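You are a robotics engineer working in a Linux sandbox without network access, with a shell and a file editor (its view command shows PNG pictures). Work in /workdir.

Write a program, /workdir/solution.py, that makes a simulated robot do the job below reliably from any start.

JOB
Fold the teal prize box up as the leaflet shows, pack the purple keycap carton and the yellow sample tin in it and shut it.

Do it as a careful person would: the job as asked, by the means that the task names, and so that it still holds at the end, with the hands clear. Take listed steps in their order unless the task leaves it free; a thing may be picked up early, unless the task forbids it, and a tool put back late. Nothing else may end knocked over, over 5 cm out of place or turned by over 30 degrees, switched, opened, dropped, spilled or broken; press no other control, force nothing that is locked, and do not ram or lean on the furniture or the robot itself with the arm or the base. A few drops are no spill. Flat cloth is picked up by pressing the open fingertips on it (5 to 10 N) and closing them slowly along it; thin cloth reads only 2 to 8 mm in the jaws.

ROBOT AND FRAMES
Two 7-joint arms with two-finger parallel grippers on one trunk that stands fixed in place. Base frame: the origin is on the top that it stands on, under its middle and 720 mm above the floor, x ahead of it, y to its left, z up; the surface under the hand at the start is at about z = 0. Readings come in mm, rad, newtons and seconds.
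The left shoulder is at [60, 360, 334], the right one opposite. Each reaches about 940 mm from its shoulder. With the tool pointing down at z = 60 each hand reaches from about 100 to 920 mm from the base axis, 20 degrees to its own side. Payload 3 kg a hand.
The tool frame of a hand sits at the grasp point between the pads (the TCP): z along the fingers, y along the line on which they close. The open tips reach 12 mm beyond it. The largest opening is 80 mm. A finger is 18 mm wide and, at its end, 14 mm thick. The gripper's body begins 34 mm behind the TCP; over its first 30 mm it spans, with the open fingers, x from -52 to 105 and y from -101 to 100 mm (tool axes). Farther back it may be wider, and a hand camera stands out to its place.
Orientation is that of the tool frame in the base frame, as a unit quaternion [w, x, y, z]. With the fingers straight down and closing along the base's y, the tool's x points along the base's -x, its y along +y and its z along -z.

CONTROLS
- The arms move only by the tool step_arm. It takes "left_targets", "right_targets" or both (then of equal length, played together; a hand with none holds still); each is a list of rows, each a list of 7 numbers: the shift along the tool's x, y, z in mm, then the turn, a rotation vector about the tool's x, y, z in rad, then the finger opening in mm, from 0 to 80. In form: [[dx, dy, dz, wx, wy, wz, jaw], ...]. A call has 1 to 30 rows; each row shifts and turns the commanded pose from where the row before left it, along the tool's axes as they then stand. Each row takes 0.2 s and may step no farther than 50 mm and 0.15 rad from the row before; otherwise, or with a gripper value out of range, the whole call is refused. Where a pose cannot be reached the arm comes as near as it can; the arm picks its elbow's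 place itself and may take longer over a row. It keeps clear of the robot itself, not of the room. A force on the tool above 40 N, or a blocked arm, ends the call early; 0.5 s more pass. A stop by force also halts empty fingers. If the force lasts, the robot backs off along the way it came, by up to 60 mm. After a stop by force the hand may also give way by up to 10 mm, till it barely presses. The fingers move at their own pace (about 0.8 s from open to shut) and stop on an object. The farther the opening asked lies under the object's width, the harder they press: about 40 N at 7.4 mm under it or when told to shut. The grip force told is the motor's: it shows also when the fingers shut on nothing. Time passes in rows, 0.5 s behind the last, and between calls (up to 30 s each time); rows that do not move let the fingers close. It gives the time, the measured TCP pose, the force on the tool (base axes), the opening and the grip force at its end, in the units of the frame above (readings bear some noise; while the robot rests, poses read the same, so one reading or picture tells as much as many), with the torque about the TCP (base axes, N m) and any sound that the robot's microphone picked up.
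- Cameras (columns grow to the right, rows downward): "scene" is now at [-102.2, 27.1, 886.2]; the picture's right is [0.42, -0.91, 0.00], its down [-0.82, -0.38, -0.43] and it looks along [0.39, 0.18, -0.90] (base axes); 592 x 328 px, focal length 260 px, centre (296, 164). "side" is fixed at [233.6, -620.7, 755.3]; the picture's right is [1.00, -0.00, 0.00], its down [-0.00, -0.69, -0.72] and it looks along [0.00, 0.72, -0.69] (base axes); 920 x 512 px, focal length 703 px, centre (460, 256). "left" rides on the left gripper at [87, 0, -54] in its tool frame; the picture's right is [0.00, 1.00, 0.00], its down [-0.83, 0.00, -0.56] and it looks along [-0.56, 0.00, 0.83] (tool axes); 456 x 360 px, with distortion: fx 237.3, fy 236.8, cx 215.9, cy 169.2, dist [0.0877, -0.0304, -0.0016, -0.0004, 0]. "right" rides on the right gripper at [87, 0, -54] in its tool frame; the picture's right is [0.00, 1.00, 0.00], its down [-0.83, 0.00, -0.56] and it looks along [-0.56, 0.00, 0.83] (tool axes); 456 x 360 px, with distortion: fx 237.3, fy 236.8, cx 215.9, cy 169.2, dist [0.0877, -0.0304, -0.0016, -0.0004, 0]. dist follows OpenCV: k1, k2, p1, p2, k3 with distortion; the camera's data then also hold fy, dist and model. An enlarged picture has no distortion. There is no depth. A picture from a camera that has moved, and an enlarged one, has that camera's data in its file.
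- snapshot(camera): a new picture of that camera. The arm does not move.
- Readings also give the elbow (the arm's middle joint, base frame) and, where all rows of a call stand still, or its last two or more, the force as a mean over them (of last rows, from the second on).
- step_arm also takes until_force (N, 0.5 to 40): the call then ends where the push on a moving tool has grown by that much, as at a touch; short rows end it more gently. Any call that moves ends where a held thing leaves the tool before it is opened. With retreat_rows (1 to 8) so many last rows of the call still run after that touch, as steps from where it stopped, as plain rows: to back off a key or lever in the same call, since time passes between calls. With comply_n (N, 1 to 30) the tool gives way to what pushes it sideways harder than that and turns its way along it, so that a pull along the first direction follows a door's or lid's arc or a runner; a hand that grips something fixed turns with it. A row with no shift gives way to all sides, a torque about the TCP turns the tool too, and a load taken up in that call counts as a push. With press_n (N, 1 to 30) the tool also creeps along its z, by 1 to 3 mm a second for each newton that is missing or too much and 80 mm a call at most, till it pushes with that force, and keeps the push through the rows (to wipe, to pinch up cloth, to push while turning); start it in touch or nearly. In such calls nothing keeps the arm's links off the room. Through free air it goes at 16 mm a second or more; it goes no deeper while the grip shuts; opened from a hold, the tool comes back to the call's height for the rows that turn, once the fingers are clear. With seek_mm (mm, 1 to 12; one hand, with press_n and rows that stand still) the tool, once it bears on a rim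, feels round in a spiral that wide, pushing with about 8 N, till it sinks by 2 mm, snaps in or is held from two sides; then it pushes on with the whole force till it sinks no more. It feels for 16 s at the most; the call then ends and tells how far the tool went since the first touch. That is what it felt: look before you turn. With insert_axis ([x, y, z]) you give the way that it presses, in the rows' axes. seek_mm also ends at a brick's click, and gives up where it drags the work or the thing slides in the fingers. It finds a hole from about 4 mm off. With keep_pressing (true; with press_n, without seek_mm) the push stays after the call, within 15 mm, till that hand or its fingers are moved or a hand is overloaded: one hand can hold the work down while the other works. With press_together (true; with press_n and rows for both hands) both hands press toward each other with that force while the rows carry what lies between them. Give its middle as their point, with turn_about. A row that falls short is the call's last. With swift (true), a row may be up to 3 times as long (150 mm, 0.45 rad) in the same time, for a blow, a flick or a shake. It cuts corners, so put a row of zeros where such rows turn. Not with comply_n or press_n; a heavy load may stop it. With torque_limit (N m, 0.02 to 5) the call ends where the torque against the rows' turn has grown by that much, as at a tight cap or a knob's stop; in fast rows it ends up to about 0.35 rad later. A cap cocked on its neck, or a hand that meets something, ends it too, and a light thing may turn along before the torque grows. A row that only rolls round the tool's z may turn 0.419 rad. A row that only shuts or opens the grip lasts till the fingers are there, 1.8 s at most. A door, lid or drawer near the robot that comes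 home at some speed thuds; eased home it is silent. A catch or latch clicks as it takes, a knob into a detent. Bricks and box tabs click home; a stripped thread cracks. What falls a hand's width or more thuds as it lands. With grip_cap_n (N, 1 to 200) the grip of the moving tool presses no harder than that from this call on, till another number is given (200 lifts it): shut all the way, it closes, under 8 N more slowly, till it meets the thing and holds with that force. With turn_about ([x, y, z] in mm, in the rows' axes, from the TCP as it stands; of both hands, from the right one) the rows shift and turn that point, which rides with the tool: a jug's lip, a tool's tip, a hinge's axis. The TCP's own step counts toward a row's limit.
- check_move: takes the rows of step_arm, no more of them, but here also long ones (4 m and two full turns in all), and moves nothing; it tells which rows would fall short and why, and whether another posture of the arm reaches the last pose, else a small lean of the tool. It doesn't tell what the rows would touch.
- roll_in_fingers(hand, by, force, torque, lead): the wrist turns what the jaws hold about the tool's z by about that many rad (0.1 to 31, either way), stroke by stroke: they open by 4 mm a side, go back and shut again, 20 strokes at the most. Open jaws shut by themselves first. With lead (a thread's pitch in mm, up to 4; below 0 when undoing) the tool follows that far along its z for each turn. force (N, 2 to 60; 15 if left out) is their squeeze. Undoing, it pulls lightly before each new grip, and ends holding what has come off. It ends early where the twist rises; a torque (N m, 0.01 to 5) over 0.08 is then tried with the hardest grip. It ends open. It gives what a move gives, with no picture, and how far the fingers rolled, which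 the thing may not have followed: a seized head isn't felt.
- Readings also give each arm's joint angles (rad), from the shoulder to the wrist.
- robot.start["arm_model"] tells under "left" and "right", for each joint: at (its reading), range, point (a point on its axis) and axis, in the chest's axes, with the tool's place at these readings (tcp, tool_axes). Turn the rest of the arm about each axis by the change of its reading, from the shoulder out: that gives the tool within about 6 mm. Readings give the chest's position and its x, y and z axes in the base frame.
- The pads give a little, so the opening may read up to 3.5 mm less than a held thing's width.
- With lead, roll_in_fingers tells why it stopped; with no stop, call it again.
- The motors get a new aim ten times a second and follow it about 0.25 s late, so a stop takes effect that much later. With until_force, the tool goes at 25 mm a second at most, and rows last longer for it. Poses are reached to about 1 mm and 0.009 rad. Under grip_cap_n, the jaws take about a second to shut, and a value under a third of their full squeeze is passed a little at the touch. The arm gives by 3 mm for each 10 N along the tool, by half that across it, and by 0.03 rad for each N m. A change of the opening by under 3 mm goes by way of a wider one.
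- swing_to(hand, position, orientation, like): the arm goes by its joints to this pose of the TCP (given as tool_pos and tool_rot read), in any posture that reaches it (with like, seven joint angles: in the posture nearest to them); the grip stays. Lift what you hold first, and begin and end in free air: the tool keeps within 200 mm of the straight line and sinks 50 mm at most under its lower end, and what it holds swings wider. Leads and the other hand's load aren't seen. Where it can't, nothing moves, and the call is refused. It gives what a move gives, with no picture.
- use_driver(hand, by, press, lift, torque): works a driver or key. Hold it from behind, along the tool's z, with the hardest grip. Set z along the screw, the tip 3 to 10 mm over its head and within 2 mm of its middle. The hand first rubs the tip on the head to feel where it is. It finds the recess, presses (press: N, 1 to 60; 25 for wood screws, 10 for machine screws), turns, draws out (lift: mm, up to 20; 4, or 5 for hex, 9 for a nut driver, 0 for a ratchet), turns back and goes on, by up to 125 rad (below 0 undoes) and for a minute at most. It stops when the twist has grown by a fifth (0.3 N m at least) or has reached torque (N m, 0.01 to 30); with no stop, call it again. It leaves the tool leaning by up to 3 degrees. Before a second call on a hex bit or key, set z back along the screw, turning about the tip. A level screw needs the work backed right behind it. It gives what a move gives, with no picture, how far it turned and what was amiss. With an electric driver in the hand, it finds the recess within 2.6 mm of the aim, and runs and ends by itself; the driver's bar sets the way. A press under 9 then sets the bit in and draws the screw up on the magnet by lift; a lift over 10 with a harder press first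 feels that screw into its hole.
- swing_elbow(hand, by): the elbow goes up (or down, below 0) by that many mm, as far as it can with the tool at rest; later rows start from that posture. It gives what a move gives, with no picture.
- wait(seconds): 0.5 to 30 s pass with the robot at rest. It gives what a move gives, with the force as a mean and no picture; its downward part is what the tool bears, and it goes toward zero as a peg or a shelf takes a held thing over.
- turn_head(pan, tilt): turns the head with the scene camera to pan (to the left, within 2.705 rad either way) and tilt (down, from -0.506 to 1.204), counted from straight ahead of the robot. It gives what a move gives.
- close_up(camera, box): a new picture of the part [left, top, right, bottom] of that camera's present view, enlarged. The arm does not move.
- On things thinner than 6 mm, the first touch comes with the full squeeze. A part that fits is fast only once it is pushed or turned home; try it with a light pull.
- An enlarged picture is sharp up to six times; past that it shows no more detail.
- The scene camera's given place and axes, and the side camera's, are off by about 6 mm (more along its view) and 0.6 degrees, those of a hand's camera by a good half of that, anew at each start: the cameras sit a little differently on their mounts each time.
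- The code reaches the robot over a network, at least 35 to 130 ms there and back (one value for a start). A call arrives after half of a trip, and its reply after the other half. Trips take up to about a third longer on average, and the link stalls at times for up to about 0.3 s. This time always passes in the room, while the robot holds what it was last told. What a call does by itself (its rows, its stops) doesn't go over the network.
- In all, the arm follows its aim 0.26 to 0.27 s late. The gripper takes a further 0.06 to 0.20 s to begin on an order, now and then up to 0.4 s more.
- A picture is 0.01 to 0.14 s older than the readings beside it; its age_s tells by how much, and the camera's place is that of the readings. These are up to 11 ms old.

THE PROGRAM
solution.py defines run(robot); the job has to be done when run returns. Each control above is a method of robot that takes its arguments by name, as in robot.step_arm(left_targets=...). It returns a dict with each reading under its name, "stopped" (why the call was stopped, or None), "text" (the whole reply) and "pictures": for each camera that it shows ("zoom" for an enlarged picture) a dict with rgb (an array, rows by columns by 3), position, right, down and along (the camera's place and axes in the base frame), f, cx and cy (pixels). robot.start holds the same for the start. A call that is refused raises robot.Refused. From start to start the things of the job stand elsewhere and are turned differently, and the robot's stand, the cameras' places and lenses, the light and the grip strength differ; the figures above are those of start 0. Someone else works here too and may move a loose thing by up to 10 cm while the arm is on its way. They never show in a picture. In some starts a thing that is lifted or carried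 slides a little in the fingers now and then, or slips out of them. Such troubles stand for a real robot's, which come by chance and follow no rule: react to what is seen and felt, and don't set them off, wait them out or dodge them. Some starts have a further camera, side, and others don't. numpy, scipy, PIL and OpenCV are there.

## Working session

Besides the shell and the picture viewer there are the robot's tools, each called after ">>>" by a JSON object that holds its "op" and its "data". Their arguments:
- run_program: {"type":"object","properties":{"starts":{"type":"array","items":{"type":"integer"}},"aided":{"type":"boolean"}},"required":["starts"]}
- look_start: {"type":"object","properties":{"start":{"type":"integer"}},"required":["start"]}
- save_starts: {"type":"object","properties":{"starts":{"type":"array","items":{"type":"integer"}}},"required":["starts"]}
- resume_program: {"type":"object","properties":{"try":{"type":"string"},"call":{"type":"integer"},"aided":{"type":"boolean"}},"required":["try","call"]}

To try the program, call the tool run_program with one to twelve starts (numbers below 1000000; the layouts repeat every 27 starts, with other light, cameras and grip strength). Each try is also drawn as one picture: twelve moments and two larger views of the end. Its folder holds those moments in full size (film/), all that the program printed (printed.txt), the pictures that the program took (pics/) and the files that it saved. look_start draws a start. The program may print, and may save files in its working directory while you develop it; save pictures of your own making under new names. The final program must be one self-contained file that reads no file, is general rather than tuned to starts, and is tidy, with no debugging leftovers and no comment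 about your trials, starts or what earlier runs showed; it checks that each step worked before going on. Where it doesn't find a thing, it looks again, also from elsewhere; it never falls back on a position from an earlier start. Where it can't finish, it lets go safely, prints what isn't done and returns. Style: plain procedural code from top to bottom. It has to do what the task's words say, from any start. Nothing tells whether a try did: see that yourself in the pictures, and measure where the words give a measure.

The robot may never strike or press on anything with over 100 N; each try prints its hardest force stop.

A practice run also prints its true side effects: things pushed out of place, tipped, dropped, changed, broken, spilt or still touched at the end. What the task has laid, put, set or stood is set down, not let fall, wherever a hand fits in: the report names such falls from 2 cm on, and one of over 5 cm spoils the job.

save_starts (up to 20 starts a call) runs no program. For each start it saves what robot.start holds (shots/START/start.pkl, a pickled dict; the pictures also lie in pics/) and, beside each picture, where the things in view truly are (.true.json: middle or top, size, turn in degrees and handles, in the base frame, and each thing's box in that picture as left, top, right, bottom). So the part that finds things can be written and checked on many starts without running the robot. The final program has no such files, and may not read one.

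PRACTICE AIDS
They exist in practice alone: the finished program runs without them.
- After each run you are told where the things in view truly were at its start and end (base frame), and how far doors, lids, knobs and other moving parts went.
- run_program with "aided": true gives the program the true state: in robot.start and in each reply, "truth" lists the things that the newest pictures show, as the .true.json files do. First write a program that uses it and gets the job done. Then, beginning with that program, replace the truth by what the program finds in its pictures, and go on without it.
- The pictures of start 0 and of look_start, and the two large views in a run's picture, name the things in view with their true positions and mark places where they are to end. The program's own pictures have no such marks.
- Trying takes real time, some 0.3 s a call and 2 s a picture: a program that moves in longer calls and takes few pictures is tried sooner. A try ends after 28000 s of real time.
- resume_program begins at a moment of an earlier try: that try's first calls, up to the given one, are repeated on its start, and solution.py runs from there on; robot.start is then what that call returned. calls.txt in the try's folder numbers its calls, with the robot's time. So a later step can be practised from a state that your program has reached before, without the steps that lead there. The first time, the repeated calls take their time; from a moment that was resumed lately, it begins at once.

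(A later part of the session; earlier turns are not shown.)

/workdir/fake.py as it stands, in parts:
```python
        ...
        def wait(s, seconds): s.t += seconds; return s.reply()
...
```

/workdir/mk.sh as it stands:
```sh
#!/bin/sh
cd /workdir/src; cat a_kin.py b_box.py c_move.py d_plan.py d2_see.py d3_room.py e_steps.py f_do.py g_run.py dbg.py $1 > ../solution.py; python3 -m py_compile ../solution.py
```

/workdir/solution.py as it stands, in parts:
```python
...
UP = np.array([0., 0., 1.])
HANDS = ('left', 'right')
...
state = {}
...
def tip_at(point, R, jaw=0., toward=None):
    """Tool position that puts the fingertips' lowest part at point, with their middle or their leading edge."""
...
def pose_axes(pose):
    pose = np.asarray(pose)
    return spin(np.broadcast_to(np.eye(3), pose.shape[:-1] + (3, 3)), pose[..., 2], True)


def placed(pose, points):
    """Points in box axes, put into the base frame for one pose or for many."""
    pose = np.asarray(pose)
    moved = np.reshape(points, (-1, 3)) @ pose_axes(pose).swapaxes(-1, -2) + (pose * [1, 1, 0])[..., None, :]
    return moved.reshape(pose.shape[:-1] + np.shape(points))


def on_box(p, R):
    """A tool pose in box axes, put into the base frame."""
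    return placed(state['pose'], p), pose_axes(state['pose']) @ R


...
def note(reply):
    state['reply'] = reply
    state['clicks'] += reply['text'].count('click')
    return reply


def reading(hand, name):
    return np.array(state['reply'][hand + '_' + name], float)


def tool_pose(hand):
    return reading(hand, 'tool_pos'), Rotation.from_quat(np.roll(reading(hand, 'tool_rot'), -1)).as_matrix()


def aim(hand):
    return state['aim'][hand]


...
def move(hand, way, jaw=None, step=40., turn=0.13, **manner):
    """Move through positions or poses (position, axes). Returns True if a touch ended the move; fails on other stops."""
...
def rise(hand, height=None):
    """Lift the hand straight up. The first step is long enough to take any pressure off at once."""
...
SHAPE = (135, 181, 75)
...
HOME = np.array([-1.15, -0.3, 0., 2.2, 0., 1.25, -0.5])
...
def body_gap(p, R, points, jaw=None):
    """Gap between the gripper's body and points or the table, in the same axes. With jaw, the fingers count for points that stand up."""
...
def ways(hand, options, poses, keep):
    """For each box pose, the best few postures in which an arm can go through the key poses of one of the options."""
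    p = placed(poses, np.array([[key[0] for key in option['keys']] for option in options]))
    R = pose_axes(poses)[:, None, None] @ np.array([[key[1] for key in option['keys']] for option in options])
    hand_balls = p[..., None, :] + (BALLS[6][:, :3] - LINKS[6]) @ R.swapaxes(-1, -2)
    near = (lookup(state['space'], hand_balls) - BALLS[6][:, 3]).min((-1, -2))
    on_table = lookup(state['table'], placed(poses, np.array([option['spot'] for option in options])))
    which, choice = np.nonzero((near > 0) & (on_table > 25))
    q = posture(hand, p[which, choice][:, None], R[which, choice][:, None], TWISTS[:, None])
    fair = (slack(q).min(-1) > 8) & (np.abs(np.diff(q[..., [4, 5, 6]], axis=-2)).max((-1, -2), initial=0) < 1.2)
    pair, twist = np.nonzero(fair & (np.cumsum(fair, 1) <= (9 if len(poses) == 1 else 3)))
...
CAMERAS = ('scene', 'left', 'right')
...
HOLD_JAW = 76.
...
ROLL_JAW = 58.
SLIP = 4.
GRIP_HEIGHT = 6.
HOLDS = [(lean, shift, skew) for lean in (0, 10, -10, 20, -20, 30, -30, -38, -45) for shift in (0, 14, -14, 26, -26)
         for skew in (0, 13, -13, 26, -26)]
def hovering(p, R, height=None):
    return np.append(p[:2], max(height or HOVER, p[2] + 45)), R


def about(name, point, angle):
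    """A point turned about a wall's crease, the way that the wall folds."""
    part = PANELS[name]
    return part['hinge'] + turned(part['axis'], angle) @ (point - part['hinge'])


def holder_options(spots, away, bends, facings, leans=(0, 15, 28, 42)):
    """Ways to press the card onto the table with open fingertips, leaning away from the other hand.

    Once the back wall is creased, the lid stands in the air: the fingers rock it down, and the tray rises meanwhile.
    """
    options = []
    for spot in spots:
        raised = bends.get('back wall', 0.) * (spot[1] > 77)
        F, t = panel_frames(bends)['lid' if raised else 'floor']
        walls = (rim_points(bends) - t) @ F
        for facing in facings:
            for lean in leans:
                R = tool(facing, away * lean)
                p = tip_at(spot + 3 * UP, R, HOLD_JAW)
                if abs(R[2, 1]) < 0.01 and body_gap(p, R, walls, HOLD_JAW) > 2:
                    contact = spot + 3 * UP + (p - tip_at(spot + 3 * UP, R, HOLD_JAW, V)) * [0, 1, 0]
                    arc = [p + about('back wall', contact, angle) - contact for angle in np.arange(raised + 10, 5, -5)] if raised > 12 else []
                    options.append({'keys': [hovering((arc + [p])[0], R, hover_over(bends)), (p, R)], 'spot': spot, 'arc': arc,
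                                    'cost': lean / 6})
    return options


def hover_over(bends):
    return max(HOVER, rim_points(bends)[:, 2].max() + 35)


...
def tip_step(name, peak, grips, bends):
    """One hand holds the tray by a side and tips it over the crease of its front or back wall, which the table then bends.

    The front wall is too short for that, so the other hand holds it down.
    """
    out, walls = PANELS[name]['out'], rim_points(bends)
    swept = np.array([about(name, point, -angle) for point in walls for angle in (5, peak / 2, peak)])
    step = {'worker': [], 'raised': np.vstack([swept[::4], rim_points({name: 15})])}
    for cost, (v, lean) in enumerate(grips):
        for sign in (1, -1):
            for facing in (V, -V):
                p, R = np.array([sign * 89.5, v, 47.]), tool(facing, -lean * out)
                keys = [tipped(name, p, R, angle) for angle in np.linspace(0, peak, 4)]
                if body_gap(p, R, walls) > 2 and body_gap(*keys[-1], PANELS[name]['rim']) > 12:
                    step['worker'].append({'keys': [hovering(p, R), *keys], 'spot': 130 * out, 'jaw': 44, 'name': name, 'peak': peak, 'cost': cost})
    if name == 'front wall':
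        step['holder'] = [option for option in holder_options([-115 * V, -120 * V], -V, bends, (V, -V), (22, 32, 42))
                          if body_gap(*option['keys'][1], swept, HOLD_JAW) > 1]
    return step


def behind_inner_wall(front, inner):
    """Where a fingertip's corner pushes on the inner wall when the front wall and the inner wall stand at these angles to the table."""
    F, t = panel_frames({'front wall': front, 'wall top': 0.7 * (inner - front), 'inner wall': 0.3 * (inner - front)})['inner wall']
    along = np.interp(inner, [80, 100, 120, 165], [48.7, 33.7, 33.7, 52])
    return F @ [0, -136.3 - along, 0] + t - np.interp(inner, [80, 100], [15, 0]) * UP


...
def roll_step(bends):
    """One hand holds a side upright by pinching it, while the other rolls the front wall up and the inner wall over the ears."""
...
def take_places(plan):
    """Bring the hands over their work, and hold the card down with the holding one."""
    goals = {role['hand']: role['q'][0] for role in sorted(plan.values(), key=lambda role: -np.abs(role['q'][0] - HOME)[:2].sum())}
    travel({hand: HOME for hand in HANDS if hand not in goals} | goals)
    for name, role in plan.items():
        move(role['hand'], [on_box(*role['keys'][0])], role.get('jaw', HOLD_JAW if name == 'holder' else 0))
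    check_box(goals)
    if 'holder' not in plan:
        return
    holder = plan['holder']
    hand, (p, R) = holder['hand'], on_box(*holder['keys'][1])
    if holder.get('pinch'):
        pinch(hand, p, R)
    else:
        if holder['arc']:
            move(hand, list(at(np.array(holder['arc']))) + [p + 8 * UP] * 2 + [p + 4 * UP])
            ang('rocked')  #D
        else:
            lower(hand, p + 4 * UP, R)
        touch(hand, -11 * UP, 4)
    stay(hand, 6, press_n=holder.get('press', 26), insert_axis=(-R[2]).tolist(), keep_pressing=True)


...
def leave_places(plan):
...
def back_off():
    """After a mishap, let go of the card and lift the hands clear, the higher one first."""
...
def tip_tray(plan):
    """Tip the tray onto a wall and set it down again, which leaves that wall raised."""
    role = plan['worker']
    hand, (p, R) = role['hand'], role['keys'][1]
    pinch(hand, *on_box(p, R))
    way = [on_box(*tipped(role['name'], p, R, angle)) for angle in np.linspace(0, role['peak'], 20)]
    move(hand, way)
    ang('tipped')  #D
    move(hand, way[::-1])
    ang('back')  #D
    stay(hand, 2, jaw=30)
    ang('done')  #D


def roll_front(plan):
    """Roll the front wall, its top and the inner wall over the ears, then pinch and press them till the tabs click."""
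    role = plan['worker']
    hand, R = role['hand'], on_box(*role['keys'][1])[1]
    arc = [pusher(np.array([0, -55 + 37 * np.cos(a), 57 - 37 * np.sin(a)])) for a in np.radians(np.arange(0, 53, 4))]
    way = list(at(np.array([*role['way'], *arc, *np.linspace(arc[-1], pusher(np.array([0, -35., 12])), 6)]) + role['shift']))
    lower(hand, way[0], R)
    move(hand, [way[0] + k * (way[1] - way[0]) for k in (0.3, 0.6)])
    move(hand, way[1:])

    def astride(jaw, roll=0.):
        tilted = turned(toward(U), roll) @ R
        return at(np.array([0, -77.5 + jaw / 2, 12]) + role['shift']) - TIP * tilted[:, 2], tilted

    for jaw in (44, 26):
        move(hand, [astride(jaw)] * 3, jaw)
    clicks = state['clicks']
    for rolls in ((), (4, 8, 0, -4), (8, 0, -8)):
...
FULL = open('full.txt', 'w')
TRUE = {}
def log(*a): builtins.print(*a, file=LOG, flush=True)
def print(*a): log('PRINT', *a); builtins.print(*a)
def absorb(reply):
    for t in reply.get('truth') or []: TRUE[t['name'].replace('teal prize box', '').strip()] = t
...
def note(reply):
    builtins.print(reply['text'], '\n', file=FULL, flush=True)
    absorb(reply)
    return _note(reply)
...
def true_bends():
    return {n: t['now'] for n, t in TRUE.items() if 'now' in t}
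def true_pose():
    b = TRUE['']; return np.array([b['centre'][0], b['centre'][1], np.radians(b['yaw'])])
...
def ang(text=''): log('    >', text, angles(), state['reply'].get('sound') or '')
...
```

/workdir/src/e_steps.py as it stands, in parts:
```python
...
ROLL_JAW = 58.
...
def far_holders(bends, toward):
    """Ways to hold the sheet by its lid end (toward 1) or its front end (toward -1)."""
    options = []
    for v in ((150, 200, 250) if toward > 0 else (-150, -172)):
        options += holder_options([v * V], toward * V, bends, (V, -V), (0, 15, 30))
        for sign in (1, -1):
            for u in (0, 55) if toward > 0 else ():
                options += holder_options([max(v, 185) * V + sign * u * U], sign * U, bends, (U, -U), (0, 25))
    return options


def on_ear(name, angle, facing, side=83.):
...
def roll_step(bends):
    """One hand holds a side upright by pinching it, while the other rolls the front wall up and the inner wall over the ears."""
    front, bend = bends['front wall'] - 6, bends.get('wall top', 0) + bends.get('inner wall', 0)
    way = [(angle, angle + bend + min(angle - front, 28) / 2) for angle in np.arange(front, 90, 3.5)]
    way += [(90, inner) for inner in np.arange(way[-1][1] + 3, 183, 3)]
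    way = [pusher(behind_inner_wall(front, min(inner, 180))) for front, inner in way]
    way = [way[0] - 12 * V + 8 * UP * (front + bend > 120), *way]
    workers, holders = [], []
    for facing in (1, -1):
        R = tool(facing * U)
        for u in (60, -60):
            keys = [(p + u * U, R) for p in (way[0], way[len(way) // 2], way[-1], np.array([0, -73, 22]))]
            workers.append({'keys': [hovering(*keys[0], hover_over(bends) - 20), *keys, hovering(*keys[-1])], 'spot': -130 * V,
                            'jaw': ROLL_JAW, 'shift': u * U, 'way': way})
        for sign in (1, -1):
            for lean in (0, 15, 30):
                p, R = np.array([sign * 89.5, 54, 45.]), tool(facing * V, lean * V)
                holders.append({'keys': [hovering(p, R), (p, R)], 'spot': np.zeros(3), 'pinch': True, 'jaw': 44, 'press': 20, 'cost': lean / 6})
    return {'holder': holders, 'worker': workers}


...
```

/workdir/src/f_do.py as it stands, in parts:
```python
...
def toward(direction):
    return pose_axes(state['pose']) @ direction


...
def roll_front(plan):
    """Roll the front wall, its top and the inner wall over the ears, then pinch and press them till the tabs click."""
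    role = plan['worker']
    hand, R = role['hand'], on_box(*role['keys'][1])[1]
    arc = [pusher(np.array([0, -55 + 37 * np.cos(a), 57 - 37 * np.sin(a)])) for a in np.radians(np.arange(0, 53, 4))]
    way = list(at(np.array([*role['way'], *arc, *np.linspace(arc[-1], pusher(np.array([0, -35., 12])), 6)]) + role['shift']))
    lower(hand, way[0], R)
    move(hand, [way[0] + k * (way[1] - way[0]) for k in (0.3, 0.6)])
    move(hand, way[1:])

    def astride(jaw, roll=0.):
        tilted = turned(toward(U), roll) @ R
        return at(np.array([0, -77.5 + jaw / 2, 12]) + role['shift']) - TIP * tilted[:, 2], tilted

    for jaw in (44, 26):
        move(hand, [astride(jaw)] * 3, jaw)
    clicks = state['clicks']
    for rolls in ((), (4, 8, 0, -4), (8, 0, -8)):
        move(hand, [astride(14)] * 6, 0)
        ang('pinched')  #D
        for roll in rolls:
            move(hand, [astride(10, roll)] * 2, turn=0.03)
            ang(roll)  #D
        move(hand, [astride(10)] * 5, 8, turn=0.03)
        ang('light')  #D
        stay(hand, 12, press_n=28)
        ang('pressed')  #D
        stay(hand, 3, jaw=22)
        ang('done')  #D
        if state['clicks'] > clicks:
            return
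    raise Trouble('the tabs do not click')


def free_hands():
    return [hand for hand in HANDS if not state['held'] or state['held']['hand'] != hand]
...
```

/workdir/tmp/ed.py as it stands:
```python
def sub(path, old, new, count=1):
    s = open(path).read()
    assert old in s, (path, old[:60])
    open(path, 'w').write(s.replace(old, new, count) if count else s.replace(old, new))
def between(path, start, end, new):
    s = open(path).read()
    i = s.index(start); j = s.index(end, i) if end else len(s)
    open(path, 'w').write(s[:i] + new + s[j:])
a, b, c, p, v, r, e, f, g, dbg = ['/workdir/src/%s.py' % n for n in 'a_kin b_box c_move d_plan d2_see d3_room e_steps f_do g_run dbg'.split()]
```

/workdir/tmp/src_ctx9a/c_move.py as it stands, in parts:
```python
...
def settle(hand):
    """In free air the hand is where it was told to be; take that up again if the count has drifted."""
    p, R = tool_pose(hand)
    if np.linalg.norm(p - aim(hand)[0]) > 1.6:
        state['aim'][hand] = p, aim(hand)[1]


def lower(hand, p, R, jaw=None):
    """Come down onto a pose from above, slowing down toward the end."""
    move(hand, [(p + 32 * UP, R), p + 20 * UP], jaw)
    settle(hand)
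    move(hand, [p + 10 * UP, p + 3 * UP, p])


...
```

```bash
cd /workdir && PYTHONPATH=tmp python3 - <<'E'
from ed import *
sub(e, "def holder_options(spots, away, bends, facings, leans=(0, 15, 28, 42)):", "def holder_options(spots, away, bends, facings, leans=(0, 15, 28, 42), jaw=HOLD_JAW):")
between(e, "                p = tip_at(spot + 3 * UP, R, HOLD_JAW)", "    return options", '''                p = tip_at(spot + 3 * UP, R, jaw)
                if abs(R[2, 1]) < 0.01 and body_gap(p, R, walls, jaw) > 2:
                    contact = spot + 3 * UP + (p - tip_at(spot + 3 * UP, R, jaw, V)) * [0, 1, 0]
                    arc = [p + about('back wall', contact, angle) - contact for angle in np.arange(raised + 10, 5, -5)] if raised > 12 else []
                    options.append({'keys': [hovering((arc + [p])[0], R, hover_over(bends)), (p, R)], 'spot': spot, 'arc': arc,
                                    'jaw': jaw, 'cost': lean / 6})
''')
sub(e, """holder_options([-115 * V, -120 * V], -V, bends, (V, -V), (22, 32, 42))
                          if body_gap(*option['keys'][1], swept, HOLD_JAW) > 1]""", """holder_options([-118 * V], -V, bends, (V, -V), (18, 24, 32, 42), 10)
                          if body_gap(*option['keys'][1], swept) > 0]""")
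sub(f, "role.get('jaw', HOLD_JAW if name == 'holder' else 0)", "role.get('jaw', 0)")
sub(f, "    for name, role in plan.items():\n        move(role['hand'], [on_box(*role['keys'][0])]", "    for role in plan.values():\n        move(role['hand'], [on_box(*role['keys'][0])]")
sub(f, "    move(hand, way[::-1])\n", "    move(hand, way[:8:-1])\n    if 'holder' in plan:\n        rise(plan['holder']['hand'])\n    move(hand, way[8::-1])\n")
sub(p, "    p = placed(poses, np.array([[key[0]", "    if not options:\n        return {}\n    p = placed(poses, np.array([[key[0]")
sub(e, "along = np.interp(inner, [80, 100, 120, 165], [48.7, 33.7, 33.7, 52])", "along = np.interp(inner, *ALONG)")
sub(e, "SLIP = 4.", "SLIP = 4.\nALONG = [80, 100, 120, 150, 175], [48.7, 33.7, 36, 53, 48]\nARC = -58, 36")
sub(f, "[0, -55 + 37 * np.cos(a), 57 - 37 * np.sin(a)]", "[0, ARC[0] + ARC[1] * np.cos(a), 57 - ARC[1] * np.sin(a)]")
sub(f, "    move(hand, way[1:])\n", """    for k in range(len(way) - 30, len(way), SPLIT):  #D
        move(hand, way[1 if k == len(way) - 30 else k:k + SPLIT])  #D
        ang(k)  #D
    way = way[-1:] * 2  #D
    move(hand, way[1:])
""")
sub(dbg, "TRUE = {}\n", "TRUE = {}\nSPLIT = 5\n")
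E
cat > src/x_roll.py <<'E'


def setup(robot):
    state.update(robot=robot, random=np.random.default_rng(0), clicks=0, held=None, pose=np.zeros(3), bends={},
                 prizes={}, heights=np.zeros(SHAPE[:2]), mounts=np.zeros((3, 6)), whites=np.ones((3, 3), 'f4'))
    note(robot.start)
    state['aim'] = {hand: tool_pose(hand) for hand in HANDS}
    state['jaw'] = {hand: float(np.clip(round(reading(hand, 'opening').item()), 0, 80)) for hand in HANDS}
    state['passed'], state['refused'] = ({hand: [] for hand in HANDS} for _ in range(2))
    for c in CAMERAS: absorb(robot.snapshot(camera=c))
    state['pose'] = true_pose(); state['bends'] = true_bends()


def matching(step):
    def off(hand, o):
        p, R = on_box(*o['keys'][0]); return np.linalg.norm((p - aim(hand)[0])[:2]) + 100 * np.abs(R - aim(hand)[1]).sum()
    plan = {}
    for name in ('holder', 'worker'):
        hand, o = min(((h, o) for h in HANDS for o in step[name]), key=lambda x: off(*x)); plan[name] = dict(o, hand=hand)
    return plan


def run(robot):
    global travel, check_box
    setup(robot); ang('start')
    state['pose'] = state['pose'] + pose_axes(state['pose']) @ ERR
    state['bends']['front wall'] = max(state['bends']['front wall'], 16)
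    plan = matching(roll_step(state['bends']))
    travel = check_box = lambda *a: None
    for role in plan.values(): role['q'] = [HOME]
    try:
        take_places(plan); roll_front(plan); leave_places(plan)
    except Trouble as why:
        print(why); back_off()
    note(robot.wait(seconds=1)); log([reading(h, 'mean force') for h in HANDS]); ang('end')
E
cat > xr.sh <<'E'
#!/bin/sh
cd /workdir; ./mk.sh x_roll.py; echo "ERR = np.array([${1:-0,0,0}.])" >> solution.py; echo "$2" >> solution.py
E
cat > xl.sh <<'E'
#!/bin/sh
cat /workdir/runs/$(ls /workdir/runs | tail -1)/log.txt | sed -E 's/array//g; s/  */ /g; s/ @.*//; s/ (LBE|RBE|LLW|RLW|BW|L|LF)=-?[0-9]+//g; s/the force on the tool passed its limit.*/FORCE40/' | awk '/^ t/{line=$0; if ($0 ~ /FORCE|click/) print; next} {print line, $0}' | cut -c1-150
E
chmod +x xr.sh xl.sh; ./xr.sh -1,-1,0
```

```text
(no output)
```

>>> {"op": "resume_program", "data": {"try": "063_start0", "call": 436, "aided": true}}

```text
start 0: the program ran to its end; ended at 857 s after 32 calls; force stops 2, the hardest at 40 N; side effects: tee orange was pushed out of place; prize box front is still touched; prize box inner is still touched; picture: runs/064_start0/film.png
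truly, at the start (base frame, mm): teal prize box middle [246.0, 215.0, 2.0], turned 149.0 degrees; purple keycap carton middle [407.0, 18.0, 16.0], turned 23.0 degrees; teal prize box inside top [245.0, 213.0, 3.0], turned 149.0 degrees; yellow sample tin middle [482.0, 50.0, 16.0], turned 23.0 degrees; prizes board middle [448.0, 23.0, 4.0], turned 23.0 degrees; teal prize box inner wall middle [329.0, 354.0, 2.0], turned to -0.0 degrees (shut 90.0, open 0.0); teal prize box wall top middle [314.0, 329.0, 2.0], turned to -0.0 degrees (shut 90.0, open 0.0); teal prize box left front ear middle [398.0, 243.0, 2.0], turned to -0.0 degrees (shut 90.0, open 0.0); teal prize box front wall middle [299.0, 303.0, 2.0], turned to -0.0 degrees (shut 90.0, open 0.0); teal prize box left side middle [345.0, 155.0, 2.0], turned to -0.0 degrees (shut 90.0, open 0.0); orange t-shirt middle [361.0, -231.0, 28.0]; teal prize box left back ear middle [292.0, 67.0, 2.0], turned to 0.0 degrees (shut 90.0, open 0.0); teal prize box right front ear middle [199.0, 362.0, 2.0], turned to -0.0 degrees (shut 90.0, open 0.0)
truly, at the end (base frame, mm): teal prize box middle [271.0, 271.0, 44.0], turned -12.0 degrees; purple keycap carton middle [407.0, 18.0, 16.0], turned 23.0 degrees; teal prize box inside top [272.0, 273.0, 45.0], turned -12.0 degrees; yellow sample tin middle [482.0, 50.0, 16.0], turned 23.0 degrees; teal prize box left front ear middle [209.0, 220.0, 102.0], turned to 89.5 degrees (shut 90.0, open 0.0); teal prize box front wall middle [267.0, 204.0, 90.0], turned to 88.5 degrees (shut 90.0, open 0.0); teal prize box inner wall middle [271.0, 221.0, 92.0], turned to 100.2 degrees (shut 90.0, open 0.0); teal prize box wall top middle [274.0, 213.0, 116.0], turned to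 55.2 degrees (shut 90.0, open 0.0); teal prize box left side middle [191.0, 295.0, 87.0], turned to 87.4 degrees (shut 90.0, open 0.0); teal prize box right side middle [365.0, 260.0, 51.0], turned to 87.4 degrees (shut 90.0, open 0.0); teal prize box right back ear middle [368.0, 357.0, 26.0], turned to 23.6 degrees (shut 90.0, open 0.0); teal prize box right front ear middle [327.0, 196.0, 78.0], turned to 89.5 degrees (shut 90.0, open 0.0); teal prize box back wall middle [286.0, 369.0, 15.0], turned to -0.4 degrees (shut 90.0, open 0.0); teal prize box left back ear middle [230.0, 363.0, 61.0], turned to 83.0 degrees (shut 90.0, open 0.0); teal prize box right lid wing middle [401.0, 445.0, -34.0], turned to 0.4 degrees (shut 90.0, open 0.0); teal prize box lid middle [299.0, 463.0, -13.0], turned to -0.3 degrees (shut 90.0, open 0.0)
truly, parts that move: teal prize box inner wall turns from 90 (shut) to 0 (open) degrees: -0 at the start, -0 to 122.2 on the way, 100.2 at the end; teal prize box wall top turns from 90 (shut) to 0 (open) degrees: -0 at the start, -0.6 to 71.3 on the way, 55.2 at the end; teal prize box left front ear turns from 90 (shut) to 0 (open) degrees: -0 at the start, -4.3 to 143.8 on the way, 89.5 at the end; teal prize box front wall turns from 90 (shut) to 0 (open) degrees: -0 at the start, -0.4 to 90.6 on the way, 88.5 at the end; teal prize box left side turns from 90 (shut) to 0 (open) degrees: -0 at the start, -0.1 to 136.7 on the way, 87.4 at the end; teal prize box left back ear turns from 90 (shut) to 0 (open) degrees: 0 at the start, -32.2 to 143.9 on the way, 83 at the end; teal prize box right front ear turns from 90 (shut) to 0 (open) degrees: -0 at the start, -7.8 to 137.4 on the way, 89.5 at the end; teal prize box left lid wing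 turns from 90 (shut) to 0 (open) degrees: 0 at the start, 0 to 0.3 on the way, 0.3 at the end
the right hand was stopped or fell short
```

```bash
cd /workdir && ./xl.sh
```

```text
  > start FW=10 IW=1 LFE=84 LS=80 RFE=79 RS=79 WT=1
 t814 l [90.2 53.7 45.5] e [ 0.7 -0.3 0.5] F [-0. 0.2 1.8] j 2.6   > pinched FW=10 IW=1 LFE=83 LS=80 RFE=79 RS=90 WT=1
 t829 r [-59.6 -65.6 87. ] e [0.4 1. 2.5] F [0.1 0.3 4.6] j 57.6   > 40 FW=90 IW=28 LFE=96 LS=80 RFE=90 RS=90 WT=41
 t831 r [-59.4 -64.7 73.4] e [0.6 1.3 2.1] F [0.8 0.3 5.4] j 57.6   > 45 FW=89 IW=50 LFE=93 LS=80 RFE=90 RS=90 WT=40
 t832 r [-59.5 -65. 64.2] e [0.5 1.9 4.9] F [ 0.3 -0.5 8.1] j 57.4   > 50 FW=90 IW=76 LFE=93 LS=82 RFE=90 RS=90 WT=32
 t834 r [-59.6 -69. 56.6] e [0.4 3.4 8.6] F [-0.1 2. 16.9] j 57.8   > 55 FW=90 IW=93 LFE=92 LS=83 RFE=90 RS=90 WT=30
 t836 r [-59.9 -74.2 50.6] e [0.1 5.1 9.8] F [-0.2 6.6 17.9] j 58.4   > 60 FW=89 IW=103 LFE=89 LS=84 RFE=90 RS=90 WT=35
 t837 r [-59.9 -74.1 30.7] e [0.1 4.4 6.5] F [ 0.3 5.5 10.6] j 58.3   > 65 FW=89 IW=110 LFE=89 LS=86 RFE=90 RS=90 WT=44
 t843 r [-59.6 -70.3 25.2] e [0.4 0.2 1. ] F [0.3 0.4 2.2] j 8.5   > pinched FW=91 IW=122 LFE=90 LS=88 RFE=90 RS=90 WT=57
 t844 r [-59. -70.9 25.8] e [1. 1.6 1.6] F [1.5 3.5 0.6] j 9.2   > light FW=90 IW=120 LFE=90 LS=88 RFE=90 RS=90 WT=59
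 t847 r [-59.2 -70.9 23.9] e [0.8 1.6 0. ] F [ 2.4 -8.7 27.8] j 9.8   > pressed FW=90 IW=108 LFE=90 LS=88 RFE=90 RS=90 WT=71
 t849 r [-59.4 -70.3 24.6] e [0.6 2.2 0.7] F [-0.1 -0.1 2.8] j 22.6   > done FW=90 IW=107 LFE=90 LS=88 RFE=90 RS=90 WT=64
 t850 r [-59.9 -69.9 24. ] e [0. 0. 0.] F [-0.5 -3.1 2.3] j 9.1 STOP row 2 (right hand): FORCE40
 t850 r [-59.9 -69.9 24. ] e [0. 0. 0.] F [-0.5 -3.1 2.3] j 9.1 STOP row 2 (right hand): FORCE40 PRINT the right hand was stopped or fell short
 t855 r [-59. -68.7 103.9] e [ 0.9 1.2 -1.1] F [ 0.8 -0.3 -0.4] j 26.4  [([-0.1, 0.1, -0.2]), ([ 0.1, 0.1, -0. ])]
 t855 r [-59. -68.7 103.9] e [ 0.9 1.2 -1.1] F [ 0.8 -0.3 -0.4] j 26.4   > end FW=88 IW=100 LFE=90 LS=87 RFE=90 RS=87 WT=55
```

```bash
cd /workdir && ./xr.sh -1,-1,0 "ALONG = [80, 100, 120, 175], [48.7, 33.7, 30, 56]; ARC = -52, 37; SPLIT=4"
```

```text
(no output)
```

>>> {"op": "resume_program", "data": {"try": "063_start0", "call": 436, "aided": true}}

```text
start 0: the program ran to its end; ended at 875 s after 44 calls; force stops 0; side effects: tee orange was pushed out of place; picture: runs/065_start0/film.png
truly, at the start (base frame, mm): teal prize box middle [246.0, 215.0, 2.0], turned 149.0 degrees; purple keycap carton middle [407.0, 18.0, 16.0], turned 23.0 degrees; teal prize box inside top [245.0, 213.0, 3.0], turned 149.0 degrees; yellow sample tin middle [482.0, 50.0, 16.0], turned 23.0 degrees; prizes board middle [448.0, 23.0, 4.0], turned 23.0 degrees; teal prize box inner wall middle [329.0, 354.0, 2.0], turned to -0.0 degrees (shut 90.0, open 0.0); teal prize box wall top middle [314.0, 329.0, 2.0], turned to -0.0 degrees (shut 90.0, open 0.0); teal prize box left front ear middle [398.0, 243.0, 2.0], turned to -0.0 degrees (shut 90.0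, open 0.0); teal prize box front wall middle [299.0, 303.0, 2.0], turned to -0.0 degrees (shut 90.0, open 0.0); teal prize box left side middle [345.0, 155.0, 2.0], turned to -0.0 degrees (shut 90.0, open 0.0); orange t-shirt middle [361.0, -231.0, 28.0]; teal prize box left back ear middle [292.0, 67.0, 2.0], turned to 0.0 degrees (shut 90.0, open 0.0); teal prize box right front ear middle [199.0, 362.0, 2.0], turned to -0.0 degrees (shut 90.0, open 0.0)
truly, at the end (base frame, mm): teal prize box middle [280.0, 284.0, 2.0], turned -10.0 degrees; purple keycap carton middle [407.0, 18.0, 16.0], turned 23.0 degrees; teal prize box inside top [280.0, 286.0, 4.0], turned -10.0 degrees; yellow sample tin middle [482.0, 50.0, 16.0], turned 23.0 degrees; teal prize box right back ear middle [374.0, 368.0, 28.0], turned to 23.6 degrees (shut 90.0, open 0.0); teal prize box right side middle [368.0, 268.0, 28.0], turned to 90.0 degrees (shut 90.0, open 0.0); teal prize box back wall middle [298.0, 386.0, 2.0], turned to -0.5 degrees (shut 90.0, open 0.0); teal prize box right front ear middle [326.0, 201.0, 28.0], turned to 89.6 degrees (shut 90.0, open 0.0); teal prize box wall top middle [267.0, 212.0, 55.0], turned to 88.8 degrees (shut 90.0, open 0.0); teal prize box left back ear middle [234.0, 371.0, 29.0], turned to 83.1 degrees (shut 90.0, open 0.0); teal prize box inner wall middle [267.0, 216.0, 29.0], turned to 90.4 degrees (shut 90.0, open 0.0); teal prize box front wall middle [266.0, 209.0, 29.0], turned to 89.5 degrees (shut 90.0, open 0.0); teal prize box left front ear middle [207.0, 223.0, 29.0], turned to 89.6 degrees (shut 90.0, open 0.0); teal prize box right lid wing middle [420.0, 466.0, 0.0], turned to 0.4 degrees (shut 90.0, open 0.0); teal prize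 box left side middle [191.0, 300.0, 29.0], turned to 89.3 degrees (shut 90.0, open 0.0); teal prize box lid middle [316.0, 482.0, 1.0], turned to -0.2 degrees (shut 90.0, open 0.0)
truly, parts that move: teal prize box inner wall turns from 90 (shut) to 0 (open) degrees: -0 at the start, -0 to 122 on the way, 90.4 at the end; teal prize box wall top turns from 90 (shut) to 0 (open) degrees: -0 at the start, -0 to 90.4 on the way, 88.8 at the end; teal prize box left front ear turns from 90 (shut) to 0 (open) degrees: -0 at the start, -0 to 97.5 on the way, 89.6 at the end; teal prize box front wall turns from 90 (shut) to 0 (open) degrees: -0 at the start, -0 to 91.2 on the way, 89.5 at the end; teal prize box left side turns from 90 (shut) to 0 (open) degrees: -0 at the start, -0 to 89.3 on the way, 89.3 at the end; teal prize box left back ear turns from 90 (shut) to 0 (open) degrees: 0 at the start, 0 to 83.4 on the way, 83.1 at the end; teal prize box right front ear turns from 90 (shut) to 0 (open) degrees: -0 at the start, -0 to 109.1 on the way, 89.6 at the end; teal prize box right back ear turns from 90 (shut) to 0 (open) degrees: 23.8 at the start, 23.6 to 23.8 on the way, 23.6 at the end
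```

```bash
cd /workdir && ./xl.sh
```

```text
  > start FW=10 IW=1 LFE=84 LS=80 RFE=79 RS=79 WT=1
 t814 l [89.9 54.1 45.3] e [0.4 0.1 0.3] F [1. 0.3 2.4] j 2.5   > pinched FW=10 IW=1 LFE=83 LS=80 RFE=79 RS=90 WT=1
 t829 r [-60.2 -69.4 87.6] e [-0.2 -2.2 0.3] F [-1. -6.8 4.3] j 56.8   > 40 FW=91 IW=23 LFE=98 LS=80 RFE=108 RS=90 WT=42
 t830 r [-59.7 -59.4 76.9] e [ 0.3 -0.8 0.2] F [ 1.1 -4.8 3.8] j 56.9   > 44 FW=91 IW=44 LFE=97 LS=80 RFE=109 RS=90 WT=40
 t832 r [-59.5 -58.4 70.5] e [0.5 0.2 3.9] F [ 1.4 -1. 6.8] j 57.2   > 48 FW=91 IW=53 LFE=96 LS=81 RFE=102 RS=90 WT=40
 t833 r [-59.8 -60.2 59.6] e [0.2 0.5 3.1] F [ 0. -0.8 7.3] j 57.2   > 52 FW=91 IW=78 LFE=94 LS=83 RFE=97 RS=90 WT=36
 t834 r [-59.9 -63.1 52.9] e [0.1 2.4 5.4] F [-0.3 1.8 10.3] j 57.7   > 56 FW=90 IW=92 LFE=92 LS=84 RFE=90 RS=90 WT=36
 t836 r [-59.9 -69.8 44. ] e [0.1 3. 4. ] F [1.4 4.4 6.5] j 58.0   > 60 FW=89 IW=103 LFE=89 LS=84 RFE=90 RS=90 WT=37
 t837 r [-59.6 -72.9 35.3] e [0.4 3.2 4.8] F [-0. 4.8 8.9] j 58.0   > 64 FW=89 IW=109 LFE=89 LS=86 RFE=90 RS=89 WT=42
 t838 r [-59.1 -76.4 27.5] e [0.9 2.1 3.3] F [0.1 3.5 3.6] j 58.0   > 68 FW=89 IW=112 LFE=90 LS=86 RFE=90 RS=90 WT=47
 t843 r [-58.7 -70.8 25.3] e [ 1.3 -0.3 1.1] F [2.8 0.9 2.2] j 8.8   > pinched FW=90 IW=122 LFE=90 LS=88 RFE=90 RS=90 WT=57
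 t845 r [-58.5 -71.3 25.1] e [1.5 1.2 0.9] F [4.2 4.1 0.7] j 9.1   > light FW=90 IW=120 LFE=90 LS=88 RFE=90 RS=90 WT=59
 t848 r [-58.8 -71.5 23.5] e [1.2 1. 0. ] F [ 3. -3.7 27.3] j 9.7   > pressed FW=90 IW=106 LFE=90 LS=88 RFE=90 RS=90 WT=74
 t850 r [-58.8 -71.3 24. ] e [1.2 1.2 0.5] F [-0.6 -0.3 1.3] j 22.4   > done FW=90 IW=107 LFE=90 LS=88 RFE=90 RS=90 WT=72
 t852 r [-59.2 -70.6 22.5] e [ 0.8 -0.1 -1.7] F [ 0.1 -7.2 25.2] j 9.1 ['heard: click, click']
 t852 r [-59.2 -70.6 22.5] e [ 0.8 -0.1 -1.7] F [ 0.1 -7.2 25.2] j 9.1 ['heard: click, click']  > pinched FW=90 IW=97 LFE=90 LS=89 RFE=90 RS=90 WT=83
 t854 r [-59.3 -70.8 22.3] e [ 0.7 2.6 -1.9] F [-0. 4.3 19.8] j 9.4   > 4 FW=90 IW=97 LFE=90 LS=89 RFE=90 RS=90 WT=83
 t855 r [-59.2 -71. 22. ] e [ 0.8 3.1 -2.1] F [ 2.4 7. 19.9] j 10.7   > 8 FW=90 IW=97 LFE=90 LS=89 RFE=90 RS=90 WT=83
 t857 r [-59.2 -70.4 21.8] e [ 0.8 2.1 -2.4] F [ 0.4 -1.9 21.4] j 9.1   > 0 FW=90 IW=93 LFE=90 LS=89 RFE=90 RS=90 WT=88
 t858 r [-59.2 -70.5 21.7] e [ 0.8 1.1 -2.5] F [ 1.3 -5.3 21.4] j 9.1   > -4 FW=90 IW=90 LFE=90 LS=89 RFE=90 RS=90 WT=90
 t861 r [-59.2 -70.7 21.7] e [ 0.8 1.8 -2.5] F [ 2.3 -0.7 20.8] j 9.5   > light FW=90 IW=90 LFE=90 LS=89 RFE=90 RS=90 WT=90
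 t864 r [-59.2 -70.7 21.7] e [0.8 1.8 0. ] F [ 2.7 -2.6 27.3] j 9.5   > pressed FW=90 IW=90 LFE=90 LS=89 RFE=90 RS=90 WT=90
 t866 r [-59.1 -70.8 22.3] e [0.9 1.7 0.6] F [-0.2 0.5 0.7] j 22.3   > done FW=90 IW=90 LFE=90 LS=89 RFE=90 RS=90 WT=89
 t873 l [ 89.9 54.1 105. ] e [0.4 0.1 0. ] F [-0.4 -0.8 -0.9] j 29.7  [([0.2, 0.1, 0.1]), ([-0.1, 0.1, -0.2])]
 t873 l [ 89.9 54.1 105. ] e [0.4 0.1 0. ] F [-0.4 -0.8 -0.9] j 29.7   > end FW=90 IW=90 LFE=90 LS=89 RFE=90 RS=90 WT=89
```

```bash
cd /workdir && for r in 063_start0 063_start5 063_start9 063_start23; do echo $r; grep -E "^PLAN|> (peak|done)" runs/$r/log.txt | sed -E 's/ t [0-9.]+ .*//; s/ @.*//; s/ (LLW|RLW|BW|L|LF|IW|WT|FW)=-?[0-9]+//g; s/  */ /g' | tr '\n' ' ' | sed 's/PLAN/\n/g' | head -7 | cut -c1-140; done; grep -A26 "^PLAN right side" runs/063_start5/log.txt | tail -13 | cut -c1-150 | sed 's/  */ /g'
```

```text
063_start0

 left side 20  > peak LBE=-2 LFE=-1 LS=135  > done LBE=-1 LFE=-1 LS=80 
 right side 15  > peak LBE=-10 LFE=-1 LS=80 RBE=-5 RFE=-5 RS=138  > done LBE=-10 LFE=-1 LS=80 RBE=-1 RFE=-1 RS=81 
 right front ear 19  > peak LBE=-10 LFE=-1 LS=79 RBE=-1 RFE=147 RS=76  > done LBE=-10 LFE=-1 LS=79 RBE=-1 RFE=86 RS=76 
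 right back ear 14  > peak LBE=-10 LFE=-1 LS=79 RBE=144 RFE=86 RS=76  > done LBE=-10 LFE=-1 LS=79 RBE=84 RFE=86 RS=76 
 left front ear 22  > peak LBE=-10 LFE=143 LS=77 RBE=83 RFE=85 RS=76  > done LBE=-10 LFE=83 LS=77 RBE=83 RFE=85 RS=76 
 left back ear 19  > peak LBE=145 LFE=83 LS=77 RBE=83 RFE=85 RS=76  > done LBE=84 LFE=83 LS=77 RBE=83 RFE=85 RS=76 
063_start5

 left side 8  > peak LBE=-4 LFE=-4 LS=137  > done LBE=-1 LFE=-1 LS=81 
 right side 21  > peak LBE=-1 LFE=-1 LS=81 RBE=-5 RFE=-5 RS=137  > done LBE=-1 LFE=-1 LS=81 RBE=-1 RFE=-1 RS=81 
 left back ear 21  > peak LBE=146 LFE=-1 LS=78 RBE=-1 RFE=-1 RS=81  > done LBE=85 LFE=-1 LS=77 RBE=-1 RFE=-1 RS=81 
 right back ear 15  > peak LBE=85 LFE=-1 LS=77 RBE=146 RFE=-1 RS=77  > done LBE=85 LFE=-1 LS=77 RBE=86 RFE=-1 RS=76 
 left front ear 20  > peak LBE=85 LFE=144 LS=78 RBE=85 RFE=-1 RS=82  > done LBE=85 LFE=84 LS=78 RBE=85 RFE=-1 RS=82 
 right front ear 19  > peak LBE=85 LFE=84 LS=78 RBE=85 RFE=143 RS=77  > done LBE=85 LFE=84 LS=78 RBE=85 RFE=84 RS=76 
063_start9

 left side 15  > peak LBE=-2 LFE=-2 LS=135 RS=1  > done LBE=-1 LFE=-1 LS=80 RS=1 
 right side 21  > peak LBE=-1 LFE=-1 LS=80 RBE=-6 RFE=-6 RS=138  > done LBE=-1 LFE=-1 LS=80 RBE=-1 RFE=-1 RS=82 
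 right back ear 20  > peak LBE=-1 LFE=-1 LS=80 RBE=146 RFE=-1 RS=76  > done LBE=-1 LFE=-1 LS=80 RBE=85 RFE=-1 RS=77 
 left front ear 20  > peak LBE=-1 LFE=144 LS=77 RBE=85 RFE=-1 RS=77  > done LBE=-1 LFE=84 LS=77 RBE=85 RFE=-1 RS=77 
 left back ear 17  > peak LBE=143 LFE=84 LS=77 RBE=85 RFE=-1 RS=77  > done LBE=82 LFE=84 LS=76 RBE=85 RFE=-1 RS=77 
 right front ear 14  > peak LBE=82 LFE=84 LS=76 RBE=85 RFE=143 RS=77  > done LBE=82 LFE=84 LS=76 RBE=85 RFE=83 RS=77 
063_start23

 right side 20  > peak LS=2 RBE=-2 RFE=-2 RS=136  > done LS=2 RBE=-1 RFE=-1 RS=80 
 left side 11  > peak LBE=-1 LFE=-1 LS=135 RBE=-1 RFE=-1 RS=80  > done LBE=-1 LFE=-1 LS=80 RBE=-1 RFE=-1 RS=80 
 right back ear 21  > peak LBE=-1 LFE=-1 LS=80 RBE=145 RFE=-1 RS=78  > done LBE=-1 LFE=-1 LS=80 RBE=85 RFE=-1 RS=76 
 right front ear 20  > peak LBE=-1 LFE=-1 LS=80 RBE=85 RFE=143 RS=78  > done LBE=-1 LFE=-1 LS=80 RBE=85 RFE=84 RS=78 
 left front ear 19  > peak LBE=-1 LFE=147 LS=75 RBE=85 RFE=83 RS=78  > done LBE=-1 LFE=86 LS=75 RBE=85 RFE=83 RS=78 
 left back ear 20  > peak LBE=144 LFE=85 LS=76 RBE=85 RFE=83 RS=81  > done LBE=84 LFE=85 LS=76 RBE=85 RFE=83 RS=81 
 t267 l [156.8 1.3 35.3] e [-0.3 1.3 0.1] F [-1.1 0.8 0.5] j 0.0 
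 t269 l [156.7 0.4 15.2] e [-0.4 0.4 0. ] F [ 1.3 0.6 -0.7] j 0.0 
 t270 l [155.7 0.2 13.4] e [-0.4 0.2 0. ] F [-0.6 0.5 0. ] j 0.0 
 t272 l [151.2 0.8 13.4] e [0. 0.8 0. ] F [-0.3 0.4 0.7] j 0.0 STOP row 9 (left hand): the force on the tool changed by as much 
 edge error 0.11647931583083615
 t274 l [149.7 -0.1 12.5] e [ 5. -0.1 -0.6] F [13.5 -0.7 3.9] j 0.0 
 t277 l [134.2 -0.6 49.6] e [ 4.9 -0.6 0.3] F [14.3 -3.3 8.3] j 0.0 
 > lifted LBE=-1 LFE=-1 LS=81 RS=44 @[[322, -42, 1], 160, 0] 
 t279 l [155.7 0.4 36.6] e [-0.5 0.4 0.2] F [-0.1 -0.8 0.1] j 0.0 
 > rest LBE=-1 LFE=-1 LS=81 RS=17 @[[322, -42, 2], 160, 0] 
 t280 l [150.9 0.4 21.1] e [0.1 0.4 0.1] F [-0.1 0.5 -0.3] j 0.0 
 t286 l [72.6 -0.1 36.5] e [ 3. -0.1 0.2] F [ 9.4 -0.1 1.5] j 0.0 
 > peak LBE=-1 LFE=-1 LS=81 RBE=-5 RFE=-5 RS=137 @[[322, -42, 2], 160, 0] 
```

```bash
cd /workdir && for r in 062_start0 062_start5 062_start9 062_start23; do echo $r; grep VARIANT runs/$r/log.txt; grep -B1 -E "> (peak|done)" runs/$r/log.txt | grep -v "^--" | head -12 | sed -E 's/ @.*//; s/ (LLW|RLW|BW|L|LF|IW|WT|FW|.[BF]E)=-?[0-9]+//g; s/  */ /g; s/ j .*//' | paste - - | cut -c1-140; done; grep -B1 -E "> peak.*LW=1[0-9][0-9]" runs/061_start2/log.txt | cut -c1-150
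```

```text
062_start0
VARIANT {'peak': 144, 'hold': 25}
 t210 r [-73. -0. 36.4] e [-3.2 -0. 0.6] F [-8.1 2.2 3.4]	 > peak LS=138 RS=2
 t235 r [-71.9 -0.7 36.1] e [-2.2 -0.7 0.3] F [-6.7 1. 2.9]	 > peak LS=139 RS=2
 t239 r [-124.6 0.1 86.2] e [-0.2 0.1 0.7] F [-0.3 -0.1 0. ]	 > done LS=83 RS=2
 t402 l [72.5 0.1 39. ] e [1.9 0.1 3.2] F [7.6 0.8 2.1]	 > peak LS=83 RS=137
 t428 l [72. 0.2 38.7] e [1.4 0.2 2.9] F [6.6 1.3 1. ]	 > peak LS=82 RS=138
 t431 l [122.7 0.7 87.9] e [-2.5 0.7 2.4] F [0.4 0.3 0. ]	 > done LS=82 RS=82
062_start5
VARIANT {'peak': 144, 'hold': 10}
 t172 r [-70.7 -0.2 37.8] e [-2.4 -0.2 2. ] F [-7.3 -2.2 3.1]	 > peak LS=138
 t183 r [-70.3 0. 37.3] e [-2. 0. 1.5] F [-6. 0.7 2. ]	 > peak LS=138
 t186 r [-122.7 0.2 86. ] e [0.2 0.2 0.5] F [ 0.1 -0.7 0. ]	 > done LS=82
 t273 l [72.2 0. 36.8] e [2.9 0. 1. ] F [ 8. -1.2 3.7]	 > peak LS=82 RS=138
 t283 l [71.8 -0. 36.4] e [ 2.5 -0. 0.6] F [ 6.3 -1.2 3.1]	 > peak LS=82 RS=139
 t287 l [123.8 -0.5 85.5] e [-0.1 -0.5 -0. ] F [ 0.4 -0.4 -0.2]	 > done LS=82 RS=82
062_start9
VARIANT {'peak': 138, 'hold': 25}
 t145 r [-70.6 0.8 41.1] e [-0.6 0.8 2.8] F [-4.4 0.9 1. ]	 > peak LS=135
 t171 r [-70.4 1. 40.8] e [-0.4 1. 2.5] F [-3.8 1.5 1.3]	 > peak LS=135
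 t174 r [-122.6 1.4 85.5] e [1.3 1.4 1.3] F [-0.4 -0.1 -0.2]	 > done LS=80
 t273 l [72.8 -0.4 39.1] e [ 0.9 -0.4 0.8] F [3.2 0.4 0.5]	 > peak LS=80 RS=134
 t299 l [72.8 -0.6 39.2] e [ 0.9 -0.6 0.9] F [3.3 0.6 0.5]	 > peak LS=80 RS=134
 t302 l [124. -1.4 84.1] e [-1.8 -1.4 -0.1] F [ 0. -0.4 -0.4]	 > done LS=80 RS=80
062_start23
VARIANT {'peak': 138, 'hold': 25}
 t153 l [75.6 -0.2 39.3] e [ 1.5 -0.2 1. ] F [ 4.4 -0.4 1.1]	 > peak LS=2 RS=131
 t178 l [75.3 0. 39.2] e [1.2 0. 0.9] F [ 3.7 0.4 -0.2]	 > peak LS=2 RS=132
 t182 l [127.8 -0.4 84.9] e [-0.2 -0.4 0.7] F [-0.5 -0.3 0.7]	 > done LS=2 RS=78
 t268 r [-72.6 0.2 39. ] e [-0.8 0.2 0.7] F [-4.2 0.2 0.4]	 > peak LS=134 RS=78
 t294 r [-72.3 -0.1 39. ] e [-0.5 -0.1 0.7] F [-4. 0.6 -0.3]	 > peak LS=134 RS=78
 t297 r [-125. -0.6 85.6] e [ 0.7 -0.6 1.4] F [ 0.5 -0.4 0.3]	 > done LS=80 RS=78
  t1054 l [-67.4 214.7  22.7] e [-1.7 -0.8  1.2] F [-5.4 -1.7  3.6] j 0.2  
    > peak BW=25 FW=90 IW=90 LBE=83 LFE=90 LLW=162 LS=90 RBE=85 RFE=90 RS=89 WT=89 @[[249, 245, 34], -156, 25] 
--
  t1125 r [ 64.4 212.4  22.9] e [ 1.3 -3.1  1.4] F [4.5 1.1 3.2] j 0.0  
    > peak BW=25 FW=90 IW=90 LBE=83 LFE=90 LLW=95 LS=89 RBE=85 RFE=90 RLW=160 RS=89 WT=89 @[[250, 245, 34], -156, 25] 
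```

```bash
cd /workdir && PYTHONPATH=tmp python3 - <<'E'
from ed import *
sub(e, "ALONG = [80, 100, 120, 150, 175], [48.7, 33.7, 36, 53, 48]\nARC = -58, 36\n", "")
sub(e, "along = np.interp(inner, *ALONG)", "along = np.interp(inner, [80, 100, 120, 165], [48.7, 33.7, 33.7, 52])")
sub(f, "[0, ARC[0] + ARC[1] * np.cos(a), 57 - ARC[1] * np.sin(a)]", "[0, -55 + 37 * np.cos(a), 57 - 37 * np.sin(a)]")
between(e, "        for u in (60, -60):\n            keys = [(p + u * U, R)", "            for lean in (0, 15, 30):", '''        for sign in (1, -1):
            keys = [(p + sign * 60 * U, R) for p in (way[0], way[len(way) // 2], way[-1], np.array([0, -73, 22]))]
            spread = np.array([sign * SPREAD, -18, 47.]), R
            workers.append({'keys': [hovering(*spread), spread, hovering(*keys[0], hover_over(bends) - 20), *keys, hovering(*keys[-1])],
                            'spot': -130 * V, 'jaw': ROLL_JAW, 'shift': sign * 60 * U, 'way': way})
''')
sub(e, "SLIP = 4.", "SLIP = 4.\nSPREAD = 96.")
sub(f, '''    """Roll the front wall, its top and the inner wall over the ears, then pinch and press them till the tabs click."""
    role = plan['worker']
    hand, R = role['hand'], on_box(*role['keys'][1])[1]
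''', '''    """Roll the front wall, its top and the inner wall over the ears, then pinch and press them till the tabs click.

    The free side is first pushed out a little. That lifts its ear's corner above the groove of the crease, where it would catch.
    """
    role = plan['worker']
    hand, (spread, R) = role['hand'], on_box(*role['keys'][1])
    inside = spread - 0.4 * toward(role['shift'])
    lower(hand, inside, R)
    move(hand, [spread] * 6, step=4)
    ang('spread')  #D
    move(hand, [inside, inside + 58 * UP, on_box(*role['keys'][2]), on_box(*role['keys'][2])], step=20)
    ang('spread')  #D
''')
sub(f, "        if state['clicks'] > clicks:\n            return\n", "        if state['clicks'] > clicks:\n            return\n        move(hand, [aim(hand)[0] + 16 * UP] * 3, 26)\n        settle(hand)\n        move(hand, [astride(26)] * 2, step=4)\n")
sub('src/x_roll.py', "p, R = on_box(*o['keys'][0]);", "p, R = on_box(*o['keys'][2 if 'way' in o else 0]);")
E
./xr.sh -1,-1,0 "SPLIT=5"
```

```text
(no output)
```

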